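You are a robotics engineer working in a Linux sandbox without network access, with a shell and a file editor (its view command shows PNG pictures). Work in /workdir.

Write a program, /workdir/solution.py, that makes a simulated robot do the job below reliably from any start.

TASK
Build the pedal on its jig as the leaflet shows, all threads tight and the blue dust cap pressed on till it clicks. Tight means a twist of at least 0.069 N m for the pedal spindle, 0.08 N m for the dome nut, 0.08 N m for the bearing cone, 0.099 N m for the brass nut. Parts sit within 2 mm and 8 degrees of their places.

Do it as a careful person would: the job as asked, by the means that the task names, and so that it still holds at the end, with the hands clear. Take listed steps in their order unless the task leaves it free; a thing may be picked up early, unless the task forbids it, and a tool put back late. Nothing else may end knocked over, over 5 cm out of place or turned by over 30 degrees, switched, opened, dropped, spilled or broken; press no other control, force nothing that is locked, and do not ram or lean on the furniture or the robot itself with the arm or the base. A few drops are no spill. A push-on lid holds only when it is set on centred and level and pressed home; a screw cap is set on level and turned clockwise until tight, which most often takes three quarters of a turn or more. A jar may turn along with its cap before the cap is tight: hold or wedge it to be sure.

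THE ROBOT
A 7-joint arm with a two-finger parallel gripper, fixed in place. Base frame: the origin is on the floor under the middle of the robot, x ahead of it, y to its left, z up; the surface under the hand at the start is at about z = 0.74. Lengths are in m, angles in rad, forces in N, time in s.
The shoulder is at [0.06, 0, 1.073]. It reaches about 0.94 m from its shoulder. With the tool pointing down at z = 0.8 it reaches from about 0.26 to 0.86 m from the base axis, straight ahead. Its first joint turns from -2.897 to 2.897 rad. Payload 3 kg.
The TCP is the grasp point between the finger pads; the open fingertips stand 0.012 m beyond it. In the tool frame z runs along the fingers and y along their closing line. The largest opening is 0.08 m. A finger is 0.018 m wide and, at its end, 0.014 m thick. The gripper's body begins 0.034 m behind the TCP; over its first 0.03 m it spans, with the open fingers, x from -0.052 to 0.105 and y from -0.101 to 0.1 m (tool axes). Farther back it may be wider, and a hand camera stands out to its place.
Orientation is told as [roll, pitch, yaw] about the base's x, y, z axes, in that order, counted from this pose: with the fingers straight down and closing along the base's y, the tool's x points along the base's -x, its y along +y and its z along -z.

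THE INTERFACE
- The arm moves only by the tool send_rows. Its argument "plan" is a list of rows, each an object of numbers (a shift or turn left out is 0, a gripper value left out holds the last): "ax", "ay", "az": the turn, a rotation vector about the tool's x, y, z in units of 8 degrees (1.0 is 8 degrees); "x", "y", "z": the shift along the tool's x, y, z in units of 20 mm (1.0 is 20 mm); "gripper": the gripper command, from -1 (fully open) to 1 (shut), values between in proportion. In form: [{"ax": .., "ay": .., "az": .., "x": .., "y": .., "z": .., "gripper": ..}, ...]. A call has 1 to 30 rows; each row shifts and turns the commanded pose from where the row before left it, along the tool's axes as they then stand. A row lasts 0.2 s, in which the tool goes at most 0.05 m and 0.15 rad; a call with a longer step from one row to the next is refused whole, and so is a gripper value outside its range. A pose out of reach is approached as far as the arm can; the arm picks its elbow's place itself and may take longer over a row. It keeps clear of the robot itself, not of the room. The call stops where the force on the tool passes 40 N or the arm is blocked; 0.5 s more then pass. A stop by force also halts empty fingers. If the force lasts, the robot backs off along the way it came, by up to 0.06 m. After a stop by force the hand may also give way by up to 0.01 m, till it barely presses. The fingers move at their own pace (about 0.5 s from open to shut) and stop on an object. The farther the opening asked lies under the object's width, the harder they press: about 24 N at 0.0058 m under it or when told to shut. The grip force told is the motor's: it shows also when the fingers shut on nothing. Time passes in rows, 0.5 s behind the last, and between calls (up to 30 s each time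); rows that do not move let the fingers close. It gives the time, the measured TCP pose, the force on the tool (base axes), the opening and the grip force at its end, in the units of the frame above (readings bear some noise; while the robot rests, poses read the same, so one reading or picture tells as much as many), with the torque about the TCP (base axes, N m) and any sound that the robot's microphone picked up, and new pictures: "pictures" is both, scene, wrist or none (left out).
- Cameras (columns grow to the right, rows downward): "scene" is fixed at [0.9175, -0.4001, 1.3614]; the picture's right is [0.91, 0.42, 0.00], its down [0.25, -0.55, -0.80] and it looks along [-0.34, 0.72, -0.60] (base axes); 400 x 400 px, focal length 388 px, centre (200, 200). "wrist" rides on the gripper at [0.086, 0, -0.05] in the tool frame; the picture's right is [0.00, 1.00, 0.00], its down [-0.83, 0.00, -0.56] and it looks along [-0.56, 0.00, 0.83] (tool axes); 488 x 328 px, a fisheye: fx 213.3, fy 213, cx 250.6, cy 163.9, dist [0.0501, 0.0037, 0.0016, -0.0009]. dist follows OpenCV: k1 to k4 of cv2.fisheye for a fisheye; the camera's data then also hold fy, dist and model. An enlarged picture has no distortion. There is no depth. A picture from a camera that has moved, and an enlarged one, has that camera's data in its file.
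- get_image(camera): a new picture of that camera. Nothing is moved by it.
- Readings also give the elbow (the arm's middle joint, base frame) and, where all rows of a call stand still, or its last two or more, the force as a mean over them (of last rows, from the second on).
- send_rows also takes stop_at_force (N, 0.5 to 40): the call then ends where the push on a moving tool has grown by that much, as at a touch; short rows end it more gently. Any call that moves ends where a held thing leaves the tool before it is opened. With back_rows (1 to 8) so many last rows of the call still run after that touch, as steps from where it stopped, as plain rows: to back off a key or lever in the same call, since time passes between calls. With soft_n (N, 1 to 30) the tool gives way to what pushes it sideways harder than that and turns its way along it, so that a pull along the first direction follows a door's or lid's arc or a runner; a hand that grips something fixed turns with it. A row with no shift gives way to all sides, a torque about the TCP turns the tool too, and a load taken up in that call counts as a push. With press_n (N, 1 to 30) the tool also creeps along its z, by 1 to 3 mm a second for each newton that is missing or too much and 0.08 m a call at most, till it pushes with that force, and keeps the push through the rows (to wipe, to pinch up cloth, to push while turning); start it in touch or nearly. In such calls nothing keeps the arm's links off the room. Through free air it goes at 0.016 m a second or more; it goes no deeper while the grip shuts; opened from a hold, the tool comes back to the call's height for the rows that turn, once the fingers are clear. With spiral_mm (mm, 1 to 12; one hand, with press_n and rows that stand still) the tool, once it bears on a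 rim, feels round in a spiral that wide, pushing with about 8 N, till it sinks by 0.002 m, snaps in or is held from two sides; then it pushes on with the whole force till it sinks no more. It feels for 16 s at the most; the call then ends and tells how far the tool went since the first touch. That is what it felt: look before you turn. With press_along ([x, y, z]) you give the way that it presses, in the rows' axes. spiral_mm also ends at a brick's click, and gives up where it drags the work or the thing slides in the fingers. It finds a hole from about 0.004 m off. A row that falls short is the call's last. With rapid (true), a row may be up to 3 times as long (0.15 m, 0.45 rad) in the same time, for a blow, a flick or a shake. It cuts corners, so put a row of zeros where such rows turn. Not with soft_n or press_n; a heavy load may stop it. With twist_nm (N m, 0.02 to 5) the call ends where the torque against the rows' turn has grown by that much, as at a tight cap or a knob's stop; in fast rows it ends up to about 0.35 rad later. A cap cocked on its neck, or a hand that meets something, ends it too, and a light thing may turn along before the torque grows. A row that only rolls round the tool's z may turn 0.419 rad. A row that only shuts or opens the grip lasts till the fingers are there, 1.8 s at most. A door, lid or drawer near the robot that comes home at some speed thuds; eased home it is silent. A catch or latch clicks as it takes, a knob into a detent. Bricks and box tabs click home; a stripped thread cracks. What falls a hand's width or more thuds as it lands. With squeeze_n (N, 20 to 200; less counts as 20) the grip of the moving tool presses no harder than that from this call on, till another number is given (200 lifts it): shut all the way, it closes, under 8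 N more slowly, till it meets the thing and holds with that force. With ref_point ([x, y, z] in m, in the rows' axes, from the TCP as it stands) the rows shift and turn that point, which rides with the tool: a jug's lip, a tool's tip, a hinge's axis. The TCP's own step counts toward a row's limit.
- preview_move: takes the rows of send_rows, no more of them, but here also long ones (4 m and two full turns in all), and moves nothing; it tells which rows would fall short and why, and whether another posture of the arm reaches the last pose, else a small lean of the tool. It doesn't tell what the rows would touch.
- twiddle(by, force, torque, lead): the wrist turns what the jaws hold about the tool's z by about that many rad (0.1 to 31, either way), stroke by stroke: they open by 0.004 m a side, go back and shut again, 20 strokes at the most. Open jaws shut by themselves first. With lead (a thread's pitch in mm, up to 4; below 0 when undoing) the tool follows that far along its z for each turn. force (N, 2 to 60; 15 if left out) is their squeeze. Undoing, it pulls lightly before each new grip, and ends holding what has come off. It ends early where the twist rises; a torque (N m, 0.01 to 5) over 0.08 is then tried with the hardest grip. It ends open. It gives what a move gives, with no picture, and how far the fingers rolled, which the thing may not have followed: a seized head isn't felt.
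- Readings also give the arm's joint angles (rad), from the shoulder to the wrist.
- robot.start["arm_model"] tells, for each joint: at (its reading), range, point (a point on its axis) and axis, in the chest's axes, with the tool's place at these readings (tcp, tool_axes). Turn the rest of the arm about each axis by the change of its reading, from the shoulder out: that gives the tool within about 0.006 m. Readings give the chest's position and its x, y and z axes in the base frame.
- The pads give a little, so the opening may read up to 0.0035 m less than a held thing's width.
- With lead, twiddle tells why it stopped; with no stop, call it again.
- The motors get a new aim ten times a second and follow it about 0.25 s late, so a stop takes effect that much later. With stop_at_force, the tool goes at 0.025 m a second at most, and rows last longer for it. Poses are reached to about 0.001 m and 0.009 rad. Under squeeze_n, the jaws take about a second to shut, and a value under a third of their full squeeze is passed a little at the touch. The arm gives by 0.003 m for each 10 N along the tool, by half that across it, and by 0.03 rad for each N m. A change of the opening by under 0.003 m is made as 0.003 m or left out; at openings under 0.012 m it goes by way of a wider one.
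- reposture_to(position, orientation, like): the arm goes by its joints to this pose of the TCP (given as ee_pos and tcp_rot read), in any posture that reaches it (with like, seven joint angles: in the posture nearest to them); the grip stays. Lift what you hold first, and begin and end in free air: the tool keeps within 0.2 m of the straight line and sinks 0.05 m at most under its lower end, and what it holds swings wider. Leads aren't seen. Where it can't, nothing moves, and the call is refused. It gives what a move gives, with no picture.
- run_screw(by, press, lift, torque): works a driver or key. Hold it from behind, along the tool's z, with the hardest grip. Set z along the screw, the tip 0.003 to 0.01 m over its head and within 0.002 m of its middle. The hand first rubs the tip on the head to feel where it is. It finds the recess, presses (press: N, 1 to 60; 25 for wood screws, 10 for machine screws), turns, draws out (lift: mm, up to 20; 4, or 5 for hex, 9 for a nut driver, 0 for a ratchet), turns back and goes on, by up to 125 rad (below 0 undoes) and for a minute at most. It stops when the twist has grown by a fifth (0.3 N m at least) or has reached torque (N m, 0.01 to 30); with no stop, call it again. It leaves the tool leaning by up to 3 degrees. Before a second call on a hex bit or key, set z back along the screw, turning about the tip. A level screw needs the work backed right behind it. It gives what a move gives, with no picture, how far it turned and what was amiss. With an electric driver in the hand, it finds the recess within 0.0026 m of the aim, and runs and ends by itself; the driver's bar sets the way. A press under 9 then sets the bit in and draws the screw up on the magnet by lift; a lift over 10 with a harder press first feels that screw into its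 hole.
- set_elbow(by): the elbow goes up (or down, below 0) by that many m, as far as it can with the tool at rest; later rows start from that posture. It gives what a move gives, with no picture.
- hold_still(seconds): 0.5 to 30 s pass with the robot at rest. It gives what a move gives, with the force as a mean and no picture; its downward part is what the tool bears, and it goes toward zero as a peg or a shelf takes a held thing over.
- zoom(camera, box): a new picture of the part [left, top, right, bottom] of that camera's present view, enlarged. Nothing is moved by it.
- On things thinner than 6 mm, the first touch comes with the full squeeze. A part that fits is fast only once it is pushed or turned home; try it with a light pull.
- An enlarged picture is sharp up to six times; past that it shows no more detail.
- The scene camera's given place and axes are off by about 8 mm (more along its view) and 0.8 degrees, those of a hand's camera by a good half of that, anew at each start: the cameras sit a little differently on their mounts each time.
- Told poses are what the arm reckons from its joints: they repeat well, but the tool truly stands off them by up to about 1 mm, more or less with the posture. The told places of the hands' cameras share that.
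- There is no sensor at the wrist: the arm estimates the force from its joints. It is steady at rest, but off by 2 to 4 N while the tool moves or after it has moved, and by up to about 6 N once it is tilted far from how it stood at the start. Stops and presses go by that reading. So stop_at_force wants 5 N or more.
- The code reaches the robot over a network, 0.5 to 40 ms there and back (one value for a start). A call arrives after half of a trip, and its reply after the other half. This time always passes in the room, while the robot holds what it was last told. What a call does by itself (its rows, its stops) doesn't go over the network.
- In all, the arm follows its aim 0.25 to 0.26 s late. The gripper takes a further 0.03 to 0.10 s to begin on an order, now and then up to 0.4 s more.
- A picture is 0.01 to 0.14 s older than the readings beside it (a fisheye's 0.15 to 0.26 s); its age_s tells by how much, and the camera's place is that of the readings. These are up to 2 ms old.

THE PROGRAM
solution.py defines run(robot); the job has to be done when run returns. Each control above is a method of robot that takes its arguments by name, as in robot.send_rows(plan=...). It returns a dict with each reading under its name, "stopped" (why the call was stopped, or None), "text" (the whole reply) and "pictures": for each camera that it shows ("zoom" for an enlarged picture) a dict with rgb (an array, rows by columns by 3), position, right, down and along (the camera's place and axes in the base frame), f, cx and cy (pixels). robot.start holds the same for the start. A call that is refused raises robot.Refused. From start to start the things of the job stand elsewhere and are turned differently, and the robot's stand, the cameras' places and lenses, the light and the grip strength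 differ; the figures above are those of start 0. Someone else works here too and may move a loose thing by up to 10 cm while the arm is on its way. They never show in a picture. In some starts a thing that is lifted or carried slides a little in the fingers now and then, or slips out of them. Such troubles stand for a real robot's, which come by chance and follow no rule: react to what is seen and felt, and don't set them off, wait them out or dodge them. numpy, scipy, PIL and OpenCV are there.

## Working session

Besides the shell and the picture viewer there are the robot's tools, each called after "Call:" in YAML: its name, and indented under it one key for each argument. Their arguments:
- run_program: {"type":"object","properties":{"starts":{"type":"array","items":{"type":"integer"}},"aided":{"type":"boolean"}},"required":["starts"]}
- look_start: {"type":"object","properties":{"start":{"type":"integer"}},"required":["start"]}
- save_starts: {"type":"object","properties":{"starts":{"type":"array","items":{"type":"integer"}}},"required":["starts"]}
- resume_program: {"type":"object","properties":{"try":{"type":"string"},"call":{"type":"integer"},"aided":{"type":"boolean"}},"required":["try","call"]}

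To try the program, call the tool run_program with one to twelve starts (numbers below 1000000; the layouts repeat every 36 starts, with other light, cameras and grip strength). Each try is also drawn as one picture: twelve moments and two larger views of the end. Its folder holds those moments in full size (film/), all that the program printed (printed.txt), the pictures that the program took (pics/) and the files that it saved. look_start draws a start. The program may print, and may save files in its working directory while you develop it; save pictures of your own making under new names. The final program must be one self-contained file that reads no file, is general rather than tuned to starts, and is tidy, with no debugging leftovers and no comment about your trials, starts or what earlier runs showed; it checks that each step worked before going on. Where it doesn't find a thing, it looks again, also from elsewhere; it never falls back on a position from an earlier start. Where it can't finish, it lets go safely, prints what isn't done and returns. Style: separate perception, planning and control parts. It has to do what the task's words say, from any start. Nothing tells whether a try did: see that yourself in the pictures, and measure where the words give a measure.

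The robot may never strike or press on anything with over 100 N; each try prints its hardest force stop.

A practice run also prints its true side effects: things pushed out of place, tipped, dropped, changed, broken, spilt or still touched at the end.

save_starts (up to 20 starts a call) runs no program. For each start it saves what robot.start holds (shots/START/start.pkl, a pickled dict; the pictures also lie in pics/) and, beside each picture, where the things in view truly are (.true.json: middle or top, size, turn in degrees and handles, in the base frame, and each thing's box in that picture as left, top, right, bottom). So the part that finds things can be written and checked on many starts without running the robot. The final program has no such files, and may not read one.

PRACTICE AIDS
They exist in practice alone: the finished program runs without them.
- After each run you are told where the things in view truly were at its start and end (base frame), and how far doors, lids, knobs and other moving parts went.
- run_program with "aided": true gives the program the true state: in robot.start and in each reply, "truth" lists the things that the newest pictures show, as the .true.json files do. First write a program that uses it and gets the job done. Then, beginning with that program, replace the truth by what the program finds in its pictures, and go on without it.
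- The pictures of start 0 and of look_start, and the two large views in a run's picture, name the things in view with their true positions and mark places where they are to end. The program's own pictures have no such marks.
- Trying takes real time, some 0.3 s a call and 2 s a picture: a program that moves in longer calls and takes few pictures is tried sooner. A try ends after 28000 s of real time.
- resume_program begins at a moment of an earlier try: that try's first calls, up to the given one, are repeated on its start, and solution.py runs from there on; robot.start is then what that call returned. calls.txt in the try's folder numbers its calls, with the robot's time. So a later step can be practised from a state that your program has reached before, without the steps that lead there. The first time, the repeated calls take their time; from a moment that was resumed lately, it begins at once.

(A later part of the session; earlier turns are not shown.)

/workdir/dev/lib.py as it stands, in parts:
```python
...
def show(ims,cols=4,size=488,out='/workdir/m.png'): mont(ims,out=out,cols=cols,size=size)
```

```bash
cd /workdir; cat src/40_kin.py src/60_arm.py dev/p.py dev/mk.sh dev/x.py dev/l.sh
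```

```text
# ----------------------------------------------------------------------------------------------
# Planning
# ----------------------------------------------------------------------------------------------

DOWN = np.diag([-1.0, 1.0, -1.0])


def tool_axes(yaw, lean=0.0):
    """The tool's axes with the camera facing `yaw` and the fingers leaning that way by `lean`."""
    return rot(yaw * Z) @ rot(-lean * Y) @ DOWN


def facing(tool):
    """The heading in which the hand's camera looks."""
    return heading(np.cross(tool.R[:, 1], Z))


class Kinematics:
    def __init__(self, start):
        model = start['arm_model']
        chest = Pose(start['chest position'], np.array(start['chest axes'], float).T)
        self.zero = np.array(model['at'], float)
        self.limits = np.array(model['range'], float)
        self.points = chest(np.array(model['point'], float))
        self.directions = unit(np.array(model['axis'], float)) @ chest.R.T
        self.tool = chest @ Pose(model['tcp'], Rotation.from_matrix(np.array(model['tool_axes']).T).as_matrix())
        self.shoulder = self.points[0]

    def chain(self, joints):
        """Point and direction of each joint's axis, and the tool's pose."""
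        R, p = np.eye(3), np.zeros(3)
        points, axes = np.empty((7, 3)), np.empty((7, 3))
        for i, angle in enumerate(joints - self.zero):
            points[i], axes[i] = R @ self.points[i] + p, R @ self.directions[i]
            R = R @ rot(self.directions[i] * angle)
            p = points[i] - R @ self.points[i]
        return points, axes, Pose(p, R) @ self.tool

    def axes(self, joints):
        return self.chain(joints)[:2]

    def solve(self, target, seed, tidy=0.0, rounds=40):
        """Joint angles near the seed that reach the target, or None. `tidy` pulls the elbow upright."""
        q = np.array(seed, float)
        low, high = self.limits[:, 0] + 0.06, self.limits[:, 1] - 0.06
        low[3] = max(low[3], 0.56)
        for i in range(rounds):
            points, axes, tool = self.chain(q)
            error = np.r_[target.p - tool.p, 0.3 * cv2.Rodrigues(target.R @ tool.R.T)[0].ravel()]
            pull = np.zeros(7)
            pull[2] = -tidy * q[2] if i < 10 else 0
            if error @ error < 1e-8 and abs(pull[2]) < 0.01:
                return q
            J = np.vstack([np.cross(axes, tool.p - points).T, 0.3 * axes.T])
            for _ in range(3):
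                inverse = J.T @ np.linalg.inv(J @ J.T + 1e-4 * np.eye(6))
                step = inverse @ (error - J @ pull) + pull
                stuck = ((q <= low) & (step < 0)) | ((q >= high) & (step > 0))
                if not stuck.any():
                    break
                J[:, stuck], pull[stuck] = 0, 0
            q = np.clip(q + step * min(1, 0.5 / max(np.abs(step).max(), 1e-9)), low, high)
        return None

    def within_reach(self, target):
        """A quick test that is a little too generous."""
        flange = target.p - 0.207 * target.R[:, 2] - self.shoulder
        axial = flange @ target.R[:, 2]
        return math.hypot(axial, math.sqrt(max(flange @ flange - axial ** 2, 0)) - 0.088) < 0.7185

    def posture(self, target):
        """An elbow-up posture for the target, or None."""
        if not self.within_reach(target):
            return None
        wrist = target.p - 0.207 * target.R[:, 2] - self.shoulder
        bearing, span = heading(wrist), np.clip(np.hypot(*wrist[:2]), 0.35, 0.8)
        lift, bend = np.interp(span, [0.4, 0.6, 0.8], [0.1, 0.55, 1.2]), np.interp(span, [0.4, 0.6, 0.8], [2.5, 1.9, 0.7])
        roll = wrap(bearing - facing(target) + 0.785) - 0.785
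        for swing in (0.0, 0.8, -0.8):
            seed = np.clip([bearing - swing, lift, swing, bend, 0, math.pi - lift - bend, roll], *self.limits.T)
            q = self.solve(target, seed, 0.5 if swing == 0 else 0.0)
            if q is not None:
                return q
        return None

    def follow(self, joints, poses):
        """The postures in which the arm passes through the poses, or None if it cannot."""
        postures = []
        for pose in poses:
            q = self.solve(pose, joints, rounds=12)
            if q is None or np.abs(q - joints).max() > 0.7:
                return None
            postures.append(q)
            joints = q
        return postures


# ----------------------------------------------------------------------------------------------
# Control
# ----------------------------------------------------------------------------------------------

class Trouble(Exception):
    """A step did not go as planned."""


def between(start, end, step, turn):
    """Poses on the straight way to `end`, at most `step` and `turn` apart."""
    distance, angle = start.gap(end)
    n = max(1, math.ceil(max(distance / step, angle / turn) - 1e-9))
    return [start.toward(end, (i + 1) / n) for i in range(n)]


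class Arm:
    """Moves the tool to poses of the calibrated frame and keeps the latest readings."""

    def __init__(self, robot):
        self.robot = robot
        self.kinematics = Kinematics(robot.start)
        self.calibration = Calibration(self.kinematics)
        self.sounds = []
        self._read(robot.start)
        self._aim = self._told

    def _read(self, reply):
        self.reply = reply
        self.joints = np.array(reply['joint angles'], float)
        self.opening = reply['opening']
        self.force = np.array(reply.get('mean force', reply['contact_force']), float)
        self._told = Pose(reply['ee_pos'], Rotation.from_euler('xyz', reply['tcp_rot']).as_matrix() @ DOWN)
        self._error = self.calibration.arm(self.joints)
        self.pose = self._error @ self._told
        self._settled = False
        return reply

    def sighted(self, tool):
        """Takes the tool's pose from the camera's, which is read more finely."""
        self.pose = tool

    @property
    def aim(self):
        return self._error @ self._aim

    def settle(self):
        if not self._settled:
            self.wait(0.5)

    def wait(self, seconds):
        self._read(self.robot.hold_still(seconds=seconds))
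        self._settled = True

    def _rows(self, poses):
        rows, last = [], self._aim
        for pose in poses:
            pose = self._error.inv() @ pose
            step = last.inv() @ pose
            values = np.r_[step.p / 0.02, rotvec(step.R) / (8 * DEG)]
            rows.append({k: float(v) for k, v in zip(('x', 'y', 'z', 'ax', 'ay', 'az'), values)})
            last = pose
        return rows, last

    def run(self, poses, opening=None, **options):
        """Passes through the poses; gives the reason if the robot stopped on the way."""
        for i in range(0, len(poses), 30):
            rows, last = self._rows(poses[i:i + 30])
            if opening is not None:
                rows[0]['gripper'] = float(np.clip(1 - opening / 0.04, -1, 1))
            before = self._aim
            reply = self._read(self.robot.send_rows(plan=rows, **options))
            self._aim = last
            stopped = reply['stopped']
            if stopped and "row's line" in stopped:
                way = unit(last.p - before.p)
                self._aim = Pose(last.p + way * ((self._told.p - last.p) @ way), last.R)
            distance, angle = self._aim.gap(self._told)
            if distance > 8 * MM or angle > 4 * DEG or (stopped and "row's line" not in stopped):
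                self._aim = self._told
            if stopped:
                return stopped
        return None

    def move(self, target, step=0.035, turn=0.13, **options):
        return self.run(between(self.aim, target, step, turn), **options)

    def shift(self, by, step=0.01, **options):
        return self.move(self.aim.shifted(by), step, **options)

    def grip(self, opening, **options):
        self.run([self.aim], opening, **options)

    def can_pass(self, poses):
        """Asks the robot whether it can follow these poses from its present posture."""
        poses = poses[len(poses) // 30::1 + len(poses) // 30][:29] + poses[-1:]
        return 'would fall short' not in self.robot.preview_move(plan=self._rows(poses)[0])['text']

    def reposture(self, target, joints):
        told = self.calibration.arm(joints).inv() @ target
        angles = Rotation.from_matrix(told.R @ DOWN).as_euler('xyz')
        reply = self._read(self.robot.reposture_to(position=told.p.tolist(), orientation=angles.tolist(),
                                                   like=[float(q) for q in joints]))
        self._aim = self._told if reply['stopped'] else told
        return reply['stopped']

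    def twiddle(self, **options):
        reply = self._read(self.robot.twiddle(**options))
        self._aim = self._told
        return reply


# physics-test helpers (start 17)
CAL='/workdir/dev/cal53.pkl'
class Rig:
    def __init__(s,robot):
        s.robot=robot
        if 'arm_model' not in robot.start:
            st=pickle.load(open('/workdir/shots/53/start.pkl','rb')); robot.start['arm_model']=st['arm_model']; robot.start['pictures']=st['pictures']
        s.arm=Arm(robot); s.eye=Eye(robot,s.arm); s.kin=s.arm.kinematics
        if not os.path.exists(CAL): s.calibrate()
        val,p,R=pickle.load(open(CAL,'rb')); s.arm.calibration.values=val; s.jig=Pose(p,R); s.arm._read(s.arm.reply)
    def calibrate(s):
        arm,eye=s.arm,s.eye; jig=upright([0.5764,0.3496,0.740],-45*DEG); JV=[];FV=[]
        for k,(yaw,lean,back,z) in enumerate([(45,0,.12,.95),(45,20,.19,.91),(100,0,.1,.89),(150,0,.1,.87),(45,0,.09,.87),(-10,0,.1,.89),(-60,0,.1,.87)]):
            R=tool_axes(yaw*DEG,lean*DEG); p=jig.p-back*along(yaw*DEG)-R@CAMERA_MOUNT.p; p[2]=z
            s.goto(Pose(p,R),0.9); JV.append(eye.close(jig(JIG.hull),2*MM))
            if k in (0,1,2):
                w=(0.08,0.02,0.05)[k]; arm.grip(w)
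                for q in ((1,-1) if w>0.03 else (0,)): FV.append(eye.close(arm.pose([0,q*(w/2+0.006),0]),0.022))
                arm.grip(0.08)
        jig=arm.calibration.solve(jig,JV,FV,(5,4,3,2,1.5,1,.7,.5,.35,.3)); log(fmt(jig),arm.calibration.values*1e3,edge_support(JIG,jig,JV))
        pickle.dump((arm.calibration.values,jig.p,jig.R),open(CAL,'wb'))
    def goto(s,T,safe=0.96):
        arm=s.arm
        if arm.aim.p[2]<safe-1e-3: s.ok(arm.move(arm.aim.shifted([0,0,safe-arm.aim.p[2]]),0.03))
        U=Pose([T.p[0],T.p[1],max(safe,T.p[2])],T.R); q=s.kin.posture(U)
        path=between(arm.aim,U,0.04,0.13); Q=s.kin.follow(arm.joints,path)
        if Q is None or np.abs(Q[-1]-q).max()>0.5: log('reposture',arm.joints,q); s.ok(arm.reposture(U,q))
        s.ok(arm.move(U)); s.ok(arm.move(T,0.03))
    def ok(s,st):
        if st: say(s.arm,'STOP'); raise Trouble(st)
    def view(s,c,half,yaw,z,back=0.09,lean=0,safe=0.96):
        R=tool_axes(yaw*DEG,lean*DEG); p=np.array(c)-back*along(yaw*DEG)-R@CAMERA_MOUNT.p; p[2]=z
        s.goto(Pose(p,R),safe); return s.eye.close(np.array(c),half)
    def locate(s,name,pose,yaw,spread=(3,3,1,.3,.3,8),dz=0.03,tag=True,dyaw=70):
        sh=SHAPES[name]; top=pose(sh.hull)[:,2].max(); vs=[]
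        for k,y in enumerate((yaw+dyaw,yaw)):
            s.goto(Pose([pose.p[0],pose.p[1],top+dz],tool_axes(y*DEG)),0.96 if k==0 else top+dz); vs.append(s.eye.close(pose(sh.hull),4*MM))
        pose=fit_pose(sh,pose,vs,spread); log(name,'at',fmt(pose),edge_support(sh,pose,vs))
        if tag: snap(np.hstack([overlay(v,[(sh,pose)]) for v in vs]),name)
        return pose
    def inhand(s,name,hold,spread=(2,.3,.3,3,3,3),tag=''):
        sh=SHAPES[name]; s.arm.settle(); v=s.eye.close((s.arm.pose@hold)(sh.hull),4*MM); T=v.tool
        p=fit_pose(sh,T@hold,[v],spread,axes=T.R,pivot=hold.inv().p,reaches=(2,1.3,.8,.5,.35,.3))
        h=T.inv()@p; log(name,'in hand',tag,np.round(h.p*1e3,2),np.round(rotvec(h.R@hold.R.T)/DEG,2),'was',np.round(hold.p*1e3,2),edge_support(sh,p,[v]))
        snap(overlay(v,[(sh,p)]),name+'_hand'); return h
    def pic(s,c,half,tag,bodies=()):
        v=s.eye.close(np.array(c),half); snap(overlay(v,bodies),tag); return v
    def scene(s,tag,dz=0.10,half=0.09): scene_zoom(s.robot,s.jig.p+[0,0,dz],half,tag)
    def take(s,name,pose,yaw,z,width,off=(0,0),squeeze=200,spread=(3,3,.7,.3,.3,8),ydeg=None,dz=0.03,lift=0.03,dyaw=70,period=180):
        arm=s.arm; sh=SHAPES[name]; arm.grip(0.08)
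        pose=s.locate(name,pose,yaw,spread,dz=dz,dyaw=dyaw)
        if ydeg is not None: yaw=(pose.yaw+ydeg*DEG+round((yaw*DEG-pose.yaw-ydeg*DEG)/(period*DEG))*period*DEG)/DEG
        G=Pose(pose([off[0],off[1],z]),tool_axes(yaw*DEG))
        arm.grip(min(0.08,width+0.012)); s.ok(arm.move(G.shifted([0,0,dz]))); s.ok(arm.move(G,0.006,stop_at_force=12)); arm.settle(); say(arm,'pre')
        v=s.pic(G.p,0.03,'pre',[(sh,pose)])
        arm.grip(0.0,squeeze_n=squeeze); say(arm,'closed')
        hold=v.tool.inv()@pose; hold.p[1]=0
        hold=s.inhand(name,hold,(.3,1,.05,2,2,2),tag='closed')
        s.ok(arm.shift([0,0,lift],0.005)); say(arm,'lifted')
        return s.inhand(name,hold,(1,.3,.05,2,2,2),tag='lifted')
    def carry(s,name,hold,z,yaw=None,xy=(0,0),tool_yaw=45,safe=1.0):
        """bring the held part upright over the jig"""
        arm=s.arm; T=Pose(arm.aim.p,tool_axes(tool_yaw*DEG)); R=(T@hold).R; R=turn_onto(R[:,2],Z)@R
        if yaw is not None: R=rot(wrap(s.jig.yaw+yaw*DEG-heading(R[:,0]),math.pi if name!='block' else 2*math.pi)*Z)@R
        s.target=Pose(s.jig([xy[0],xy[1],z]),R)
        s.goto(s.target@hold.inv(),safe); hold=s.inhand(name,hold,(1,.3,.05,2,2,2),tag='over')
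        s.ok(arm.move(s.target@hold.inv())); arm.settle(); s.where(hold,'over'); return hold
    def where(s,hold,tag): log(tag,'part in jig',fmt(s.jig.inv()@s.arm.pose@hold))
    def lower(s,hold,z,force=8,step=0.005):
        st=s.arm.move(Pose([*s.target.p[:2],s.jig.p[2]+z],s.target.R)@hold.inv(),step,stop_at_force=force); s.arm.settle(); say(s.arm,'lowered'); s.where(hold,'lowered'); return st
    def release(s,by=0.005):
        s.arm.grip(min(0.08,s.arm.opening+by)); say(s.arm,'released')
    def check(s,name,pose,tag='check',spread=(1,1,3,5,5,5),others=()):
        sh=SHAPES[name]; v=s.eye.close(pose(sh.hull),6*MM); p=fit_pose(sh,pose,[v],spread,others=others)
        log(name,tag,fmt(s.jig.inv()@p),edge_support(sh,p,[v],others)); snap(overlay(v,[(sh,p)]),name+tag)
    def strokes(s,start,sweep,open_w,n,dz=0.0):
        g=float(1-open_w/0.04); k=math.ceil(sweep/0.415); arm=s.arm
        for i in range(n):
            poses=[start]+[start@Pose([0,0,dz*(j+1)/k],rot(sweep*(j+1)/k*Z)) for j in range(k)]; end=poses[-1]; start=start@Pose([0,0,dz])
            poses+=[end,end]+[start@Pose(R=rot(sweep*(k-j-1)/k*Z)) for j in range(k)]
            rows,last=arm._rows([arm.aim]+poses[1:]); rows[0]['gripper']=1.0; rows[k+2]['gripper']=g
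            rep=arm._read(s.robot.send_rows(plan=rows,squeeze_n=20)); arm._aim=last; s.ok(rep['stopped'])
        return start
    def tighten(s,start,sweep,torque,name,nut,n=8,force=15):
        arm=s.arm
        for i in range(n):
            arm.twiddle(by=sweep,lead=1.0,torque=torque,force=force); say(arm,'tw'); done='rose' in arm.reply['text']
            s.ok(arm.move(start,turn=0.14)); nut=s.zof(name,nut,tag='n' if done else None); say(arm,'back')
            if done: break
        return nut
    def zof(s,name,pose,others=(),tag=None):
        sh=SHAPES[name]; v=s.eye.close(pose(sh.hull),5*MM); best=None
        for a in (0,20,40):
            p=fit_pose(sh,pose.turned(a*DEG*Z),[v],(.1,.1,2,.3,.3,15),others=others,reaches=(1.5,1,.7,.5,.35)); q=edge_support(sh,p,[v],others)[0]
            if best is None or q>best[0]: best=(q,p)
        log(name,'now',fmt(s.jig.inv()@best[1]),'%.2f'%best[0])
        if tag: snap(overlay(v,[(sh,best[1])]),tag)
        return best[1]
#!/bin/bash
# usage: mk.sh experiment.py  -> dev solution.py (snapshot of src + experiment)
cd /workdir
( sed -e 's#^for _f in sorted.*##' -e 's#^    exec(compile.*##' dev/lib.py | head -2; cat src/*.py; sed -e '1,4d' dev/lib.py; sed -e '1,2d' dev/x.py; for f in "$@"; do cat $f; done ) > solution.py
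python3 -m py_compile solution.py
"""experiment helpers; exec'd by dev solution.py"""
exec(open('/workdir/dev/lib.py').read())
import os
LOG=open('log.txt','a',buffering=1)
def log(*a): print(*a,file=LOG)
def fmt(p): return '%s yaw %.1f tilt %.1f'%(np.round(p.p*1e3,2),p.yaw/DEG,p.tilt/DEG)
def say(arm,tag=''):
    r=arm.reply; log(tag,'t',r['time'],'(%d)'%(time.time()-T0),np.round(arm.pose.p*1e3,1),'F',r['contact_force'],'T',r['ft_torque'],'open %.1f'%(r['opening']*1e3),r['gripper_force'],'|',' | '.join(l for l in r['text'].split('\n') if l.split(':')[0] not in ('time','ee_pos','tcp_rot','contact_force','ft_torque','opening','gripper_force','joint angles','elbow','chest position','chest axes',"joints allow a turn about the tool's z of",'stops so far')))
N=[0]; T0=time.time()
def snap(im,tag):
    N[0]+=1; cv2.imwrite('o%03d_%s.png'%(N[0],tag.replace(' ','_')),im[...,::-1])
def scene_zoom(robot,p,half,tag,s=[]):
    if not s: s.append(View(robot.get_image(camera='scene')['pictures']['scene']))
    v=s[0]; u=v.project(np.array(p,float)); h=half*v.scale(p)
    pic=robot.zoom(camera='scene',box=[float(x) for x in (*np.maximum(u-h,0),*np.minimum(u+h,400))])['pictures']['zoom']; snap(pic['rgb'],tag); return pic
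#!/bin/bash
# log + montage of the newest run
d=$(ls -d /workdir/runs/* | tail -1); cd $d; sed -e 's/np.float64//g' -e 's/ | mean force[^|]*//' -e 's/\(0\.[0-9][0-9]\)[0-9]\{6,\}/\1/g' -e 's/; the commanded pose.*//' -e 's/T \[[^]]*\] //' log.txt | grep -v "${3:-^\$}" | cut -c1-200; tail -1 calls.txt; python3 /workdir/dev/mont.py ${1:-6} ${2:-320} o*.png
```

```bash
cd /workdir; cat dev/lib.py dev/mont.py dev/fit6.py dev/v17.py dev/t7.py; ls shots/0 shots/0/pics; cat shots/0/pics/*scene.true.json | head -80; ls runs; df -h /workdir | tail -1
```

```text
import glob as _g, sys as _s, pickle, json, time
_s.path.insert(0,'/workdir/dev')
for _f in sorted(_g.glob('/workdir/src/*.py')):
    exec(compile(open(_f).read(),_f,'exec'),globals())
np.set_printoptions(precision=2,suppress=True,linewidth=200)
from mont import mont
def overlay(view,bodies,col=(0,255,0),scale=1,rgb=None):
    im=(view.rgb if rgb is None else rgb).copy()
    if scale!=1: im=cv2.resize(im,None,fx=scale,fy=scale,interpolation=cv2.INTER_CUBIC)
    for sh,pose in bodies:
        P,T=visible_contour(view,sh,pose)
        uv=view.project(pose(P))*scale
        for u,v in uv: cv2.circle(im,(int(round((u-.5)*16)),int(round((v-.5)*16))),10,col,-1,cv2.LINE_AA,4)
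    return im
def show(ims,cols=4,size=488,out='/workdir/m.png'): mont(ims,out=out,cols=cols,size=size)
import sys,glob
from PIL import Image, ImageDraw
def mont(files,out='/workdir/m.png',cols=4,size=488):
    n=len(files); cols=min(cols,n); rows=(n+cols-1)//cols
    ims=[Image.open(f).convert('RGB') if isinstance(f,str) else Image.fromarray(f) for f in files]
    h=max(int(size*i.height/i.width) for i in ims)
    W=Image.new('RGB',(cols*size,rows*h))
    for i,(im,f) in enumerate(zip(ims,files)):
        im=im.resize((size,int(size*im.height/im.width)),Image.LANCZOS)
        ImageDraw.Draw(im).text((3,3),f.split('/')[-1] if isinstance(f,str) else str(i),fill=(255,255,0))
        W.paste(im,((i%cols)*size,(i//cols)*h))
    W.save(out)
if __name__=='__main__':
    cols,size=int(sys.argv[1]),int(sys.argv[2]); mont(sys.argv[3:],cols=cols,size=size)
from v17 import *
def do(name,idx,build,p,free,reaches=(3,2,1.5,1,.7,.5,.4,.3),first=('x','y')):
    W=[V[i] for i in idx]; it=[]; sl=[]; p=dict(p)
    for i,v in enumerate(W):
        ks=['v%d%s'%(i,a) for a in 'xyz']; sl+=ks
        for k in ks: p[k]=0
        it.append((v,build,lambda p,v,ks=ks:v.told.shifted(np.array([p[k] for k in ks])*MM)))
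    p=gfit(it,p,list(first),reaches=reaches[:4],verbose=False)
    p=gfit(it,p,['x','y']+free.split()+sl,reaches=reaches[1:],prior={k:0.15 for k in sl},verbose=False)
    print(name,' '.join('%s=%.2f'%(k,p[k]) for k in ['x','y']+free.split()))
    return [overlay(v,[build(p)]) for v in W]
def at(s,p): return s.done(),upright(np.array([p['x'],p['y'],p['z']])*MM,p.get('a',0)*DEG)
ims=[]
def blk(p):
    a,b,w,h,s0,s1,sw,ww,fl,c,H=[p[k] for k in 'xa xb w h s0 s1 sw ww fl c H'.split()]
    shape = Shape().prism(rect(a, b, -w / 2, w / 2, c), 0, H, sides=False)
    shape.outline(box(h, h), H)
    slot = [(b, -ww / 2), (s1, -ww / 2), (s1, -sw / 2), (s0, -sw / 2)]
    slot += [(x, -y) for x, y in slot[::-1]]
    for P, q in zip(slot, slot[1:]): shape.line((*P, H), (*q, H))
    for y in (-ww / 2, ww / 2): shape.line((b, y, fl), (b, y, H))
    shape.line((b, -ww / 2, fl), (b, ww / 2, fl))
    return at(shape,p)
if __name__=='__main__':
    ims+=do('block',range(4),blk,dict(x=468+2.4,y=342+1.8,z=740,a=-144,xa=-11.5,xb=17.5,w=25,h=7,s0=11.5,s1=15.7,sw=16.6,ww=12,fl=11,c=1.5,H=70),'a xa xb w h s0 s1 sw ww fl c H',first=('x','y','a'))
    def cap(p): return at(Shape().lathe([(p['r'],0),(p['r'],p['h1']),(p['r2'],p['h2'])]),p)
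    ims+=do('cap',range(4,7),cap,dict(x=659,y=378,z=740,r=15.5,h1=25,r2=12,h2=29),'r h1 r2 h2')
    def dome(p): return at(Shape(.7).prism(hexagon(p['af']),0,p['h1']).lathe([(p['r0'],p['h1']),(p['r1'],p['h1']+2.5),(p['r2'],p['h2'])],rims=(0,2)),p)
    ims+=do('dome',range(7,10),dome,dict(x=689,y=337,z=740,a=15,af=11,h1=8,r0=5.2,r1=4.7,r2=3,h2=13),'a af h1 r0 r2 h2',first=('x','y','a'))
    show(ims,4,488)
from dimfit import *
def load17():
    out=[]
    for name,c,rgb,p,R,f,cc in pickle.load(open('/workdir/dev/views17.pkl','rb')):
        v=View(dict(rgb=rgb,position=p,right=R[:,0],down=R[:,1],along=R[:,2],f=f[0],cx=cc[0],cy=cc[1]))
        v.name=name; v.centre=np.array(c); out.append(v)
    return out
V=load17()
if __name__=='__main__':
    show([v.rgb for v in V[:12]],4,488)
    show([v.rgb for v in V[12:]],4,488,'/workdir/m2.png')
def run(robot):
    r=Rig(robot); arm=r.arm; jig=r.jig
    sp=jig@Pose([0,0,0.0344]); O=[(SHAPES['spindle'],sp)]
    hold=r.take('cage',upright([0.352,0.335,0.762]),-45,0.0105,0.0215,squeeze=20,spread=(3,3,.3,.3,.3,.01),dz=0.13)
    hold=r.carry('cage',hold,0.167,tool_yaw=135); r.lower(hold,0.146); r.release(); r.check('cage',jig@Pose([0,0,0.14]),others=O)
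    r.ok(arm.shift([0,0,0.04]))
    def screw(name,p,z,w,seat,torque,zmin):
        hold=r.take(name,upright(p,-45*DEG),105,z,w,ydeg=30,period=60,spread=(2,2,.3,.3,.3,8),dyaw=-50,dz=0.13)
        hold=r.carry(name,hold,0.167,tool_yaw=190); r.lower(hold,0.150,6,0.002); r.pic(arm.pose.p,0.02,'low'); r.where(hold,'seen')
        nut=arm.pose@hold; start=arm.aim
        for i in range(14):
            left=(nut.p[2]-jig.p[2]-seat)*1e3; n=int(min(8,(left-0.8)/0.345))
            if n<1: break
            dz=max(0,min(n*0.00033,start.p[2]-jig.p[2]-zmin))/n
            start=r.strokes(start,1.92,w+0.007,n,dz); say(arm,'own %d'%n); nut=r.zof(name,nut.shifted([0,0,-0.00033*n]),tag='n',others=O)
        nut=r.tighten(start,1.92,torque,name,nut,n=14); r.ok(arm.shift([0,0,0.03]))
        return nut
    cone=screw('cone',[0.627,0.214,0.760],0.0175,0.015,0.1435,0.13,0.158)
    hold=r.take('washer',upright([0.668,0.173,0.762]),135,0.0105,0.018,squeeze=20,spread=(3,3,.3,.3,.3,.01),dz=0.13,dyaw=-50)
    hold=r.carry('washer',hold,0.167,tool_yaw=135); r.lower(hold,cone.p[2]-jig.p[2]+0.014); r.release(); r.check('washer',cone@Pose([0,0,0.012]),others=O)
    r.ok(arm.shift([0,0,0.04]))
    screw('brass nut',[0.709,0.132,0.760],0.013,0.013,cone.p[2]-jig.p[2]+0.014,0.16,0.169)
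    r.scene('nuts',0.14,0.05)
shots/0:
pics
start.pkl

shots/0/pics:
000_scene.json
000_scene.png
000_scene.true.json
000_wrist.json
000_wrist.png
000_wrist.true.json
{"time_s": 0.0, "things": [{"name": "red seal ring", "centre": [0.394, 0.386, 0.766], "size": [0.028, 0.028, 0.005], "yaw": -51.0, "tilt": 0, "foot_top_z": [0.764, 0.769], "box": [148, 172, 158, 179]}, {"name": "ball cage", "centre": [0.432, 0.339, 0.764], "size": [0.022, 0.021, 0.004], "yaw": -51.0, "tilt": 0, "foot_top_z": [0.762, 0.766]}, {"name": "ball cage", "centre": [0.47, 0.292, 0.764], "size": [0.022, 0.021, 0.004], "yaw": -51.0, "tilt": 0, "foot_top_z": [0.762, 0.766]}, {"name": "rod plate", "centre": [0.611, 0.206, 0.783], "size": [0.095, 0.034, 0.086], "yaw": 101.0, "tilt": 0, "foot_top_z": [0.74, 0.826], "box": [183, 207, 205, 258]}, {"name": "pedal barrel", "centre": [0.594, 0.418, 0.785], "size": [0.017, 0.016, 0.07], "yaw": -51.0, "tilt": 0, "foot_top_z": [0.75, 0.82], "box": [220, 167, 227, 193]}, {"name": "rubber block", "centre": [0.733, 0.054, 0.785], "size": [0.029, 0.026, 0.07], "yaw": -12.0, "tilt": 0, "foot_top_z": [0.75, 0.82], "box": [208, 276, 228, 315]}, {"name": "amber reflector", "centre": [0.759, 0.177, 0.779], "size": [0.004, 0.016, 0.058], "yaw": -45.0, "tilt": 0, "foot_top_z": [0.75, 0.808], "box": [248, 248, 257, 266]}, {"name": "rubber block", "centre": [0.68, 0.284, 0.785], "size": [0.029, 0.026, 0.07], "yaw": 104.0, "tilt": 0, "foot_top_z": [0.75, 0.82], "box": [229, 202, 242, 233]}, {"name": "amber reflector", "centre": [0.8, 0.136, 0.779], "size": [0.004, 0.016, 0.058], "yaw": -45.0, "tilt": 0, "foot_top_z": [0.75, 0.808], "box": [261, 268, 271, 287]}, {"name": "cup plate", "centre": [0.473, 0.372, 0.767], "size": [0.095, 0.034, 0.006], "yaw": -51.0, "tilt": 0, "foot_top_z":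 [0.764, 0.77], "box": [167, 174, 183, 195]}, {"name": "cone washer", "centre": [0.758, 0.093, 0.763], "size": [0.018, 0.017, 0.002], "yaw": -45.0, "tilt": 0, "foot_top_z": [0.762, 0.764], "box": [232, 289, 242, 297]}, {"name": "pedal spindle", "centre": [0.541, 0.484, 0.816], "size": [0.026, 0.025, 0.129], "yaw": -51.0, "tilt": 0, "foot_top_z": [0.752, 0.881], "box": [210, 133, 219, 172]}, {"name": "dome nut", "centre": [0.869, 0.043, 0.746], "size": [0.011, 0.013, 0.013], "yaw": 23.0, "tilt": 0, "foot_top_z": [0.74, 0.753], "box": [281, 336, 289, 345]}, {"name": "bearing cone", "centre": [0.717, 0.134, 0.766], "size": [0.02, 0.019, 0.012], "yaw": -45.0, "tilt": 0, "foot_top_z": [0.76, 0.772], "box": [221, 266, 230, 276]}, {"name": "brass nut", "centre": [0.799, 0.052, 0.763], "size": [0.013, 0.015, 0.007], "yaw": -45.0, "tilt": 0, "foot_top_z": [0.76, 0.767], "box": [246, 312, 254, 321]}, {"name": "blue dust cap", "centre": [0.737, 0.265, 0.754], "size": [0.031, 0.031, 0.029], "yaw": 114.0, "tilt": 0, "foot_top_z": [0.74, 0.769], "box": [248, 231, 262, 248]}]}002_start0
003_start0
004_start0
005_start17
006_start17
007_start17
008_start1
008_start10
008_start17
008_start9
009_start17
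010_start17
011_start17
012_start17
013_start17
014_start17
016_start53
017_start53
018_start53
019_start53
020_start53
021_start53
/dev/vda        252G  1.9G   80G   3% /
```

View /workdir/start0/pics/000_scene.png

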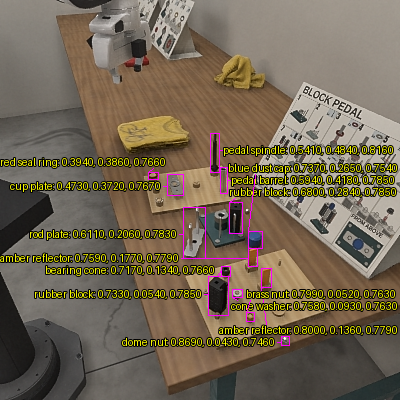

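View /workdir/start0/pics/000_wrist.png

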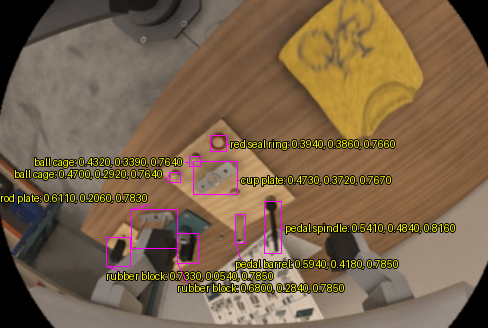

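```bash
cd /workdir; cat > /tmp/a.py <<'E'
exec(open('/workdir/dev/lib.py').read())
S=[pickle.load(open(f'/workdir/shots/{i}/start.pkl','rb')) for i in range(20)]
show([s['pictures']['scene']['rgb'] for s in S],5,380)
show([s['pictures']['wrist']['rgb'] for s in S],5,380,'/workdir/m2.png')
for i,s in enumerate(S): print(i,s['ee_pos'],s['tcp_rot'],s['pictures']['scene']['position'])
print(S[0]['text'])
E
python3 /tmp/a.py
```

```text
0 [0.3146, 0.437, 1.0301] [0.0, 0.0, 0.0] [ 0.92 -0.4   1.36]
1 [0.5337, 0.0649, 1.0319] [0.0, 0.0, 0.0] [ 0.9  -0.2   1.39]
2 [0.1052, 0.3869, 1.0485] [0.002, 0.0, 0.0] [ 0.87 -0.27  1.54]
3 [0.1059, 0.4439, 1.1077] [0.0, 0.0, 0.0] [-0.    0.45  1.66]
4 [0.0987, 0.4751, 1.0713] [0.0, 0.0, 0.0] [ 0.93 -0.52  1.64]
5 [0.392, 0.1242, 1.0939] [-0.002, 0.002, 0.003] [-0.11  0.45  1.43]
6 [0.3857, -0.0094, 1.052] [0.0, 0.0, 0.0] [ 0.55 -0.32  1.61]
7 [0.4843, -0.0287, 1.0211] [0.0, 0.0, 0.0] [-0.1   0.5   1.38]
8 [0.3591, 0.3264, 1.0566] [0.0, 0.0, 0.0] [ 0.76 -0.44  1.48]
9 [0.387, 0.1362, 1.0585] [0.0, 0.002, 0.0] [-0.21  0.42  1.34]
10 [0.4713, 0.1151, 1.0214] [0.0, 0.0, 0.0] [ 0.76 -0.27  1.55]
11 [0.3653, 0.3196, 1.1142] [0.0, 0.0, 0.0] [-0.11  0.56  1.43]
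12 [0.3769, 0.1666, 1.089] [0.0, 0.0, 0.0] [ 0.64 -0.4   1.63]
13 [0.2243, 0.4659, 1.0402] [0.0, 0.0, 0.0] [ 0.79 -0.49  1.7 ]
14 [0.2528, 0.4788, 1.0568] [0.0, -0.003, 0.003] [ 0.58 -0.28  1.6 ]
15 [0.3838, 0.2967, 1.0491] [0.0, -0.002, -0.002] [ 0.95 -0.32  1.33]
16 [0.4205, 0.0273, 1.0278] [0.0, 0.0, 0.0] [ 1.01 -0.36  1.45]
17 [0.2065, 0.3795, 1.0135] [0.0, 0.0, 0.0] [ 0.96 -0.23  1.39]
18 [0.3378, -0.2331, 1.1069] [0.0, 0.0, 0.002] [ 0.18 -1.06  1.71]
19 [0.1765, 0.4953, 1.0569] [0.0, 0.0, 0.0] [ 0.47 -0.25  1.54]
time: 0.0
ee_pos: [0.3146, 0.437, 1.0301]
tcp_rot: [0.0, 0.0, 0.0]
contact_force: [0.0, 0.0, 0.0]
ft_torque: [0.0, 0.0, 0.0]
opening: 0.0801
gripper_force: 0.0
joint angles: [1.016, -0.077, 0.028, 2.272, 0.002, 0.948, 1.042]
elbow: [0.0891, 0.05, 1.3939]
chest position: [0.0, 0.0, 1.0727]
chest axes: [[1.0, 0.0, 0.0], [0.0, 1.0, 0.0], [0.0, 0.0, 1.0]]
```

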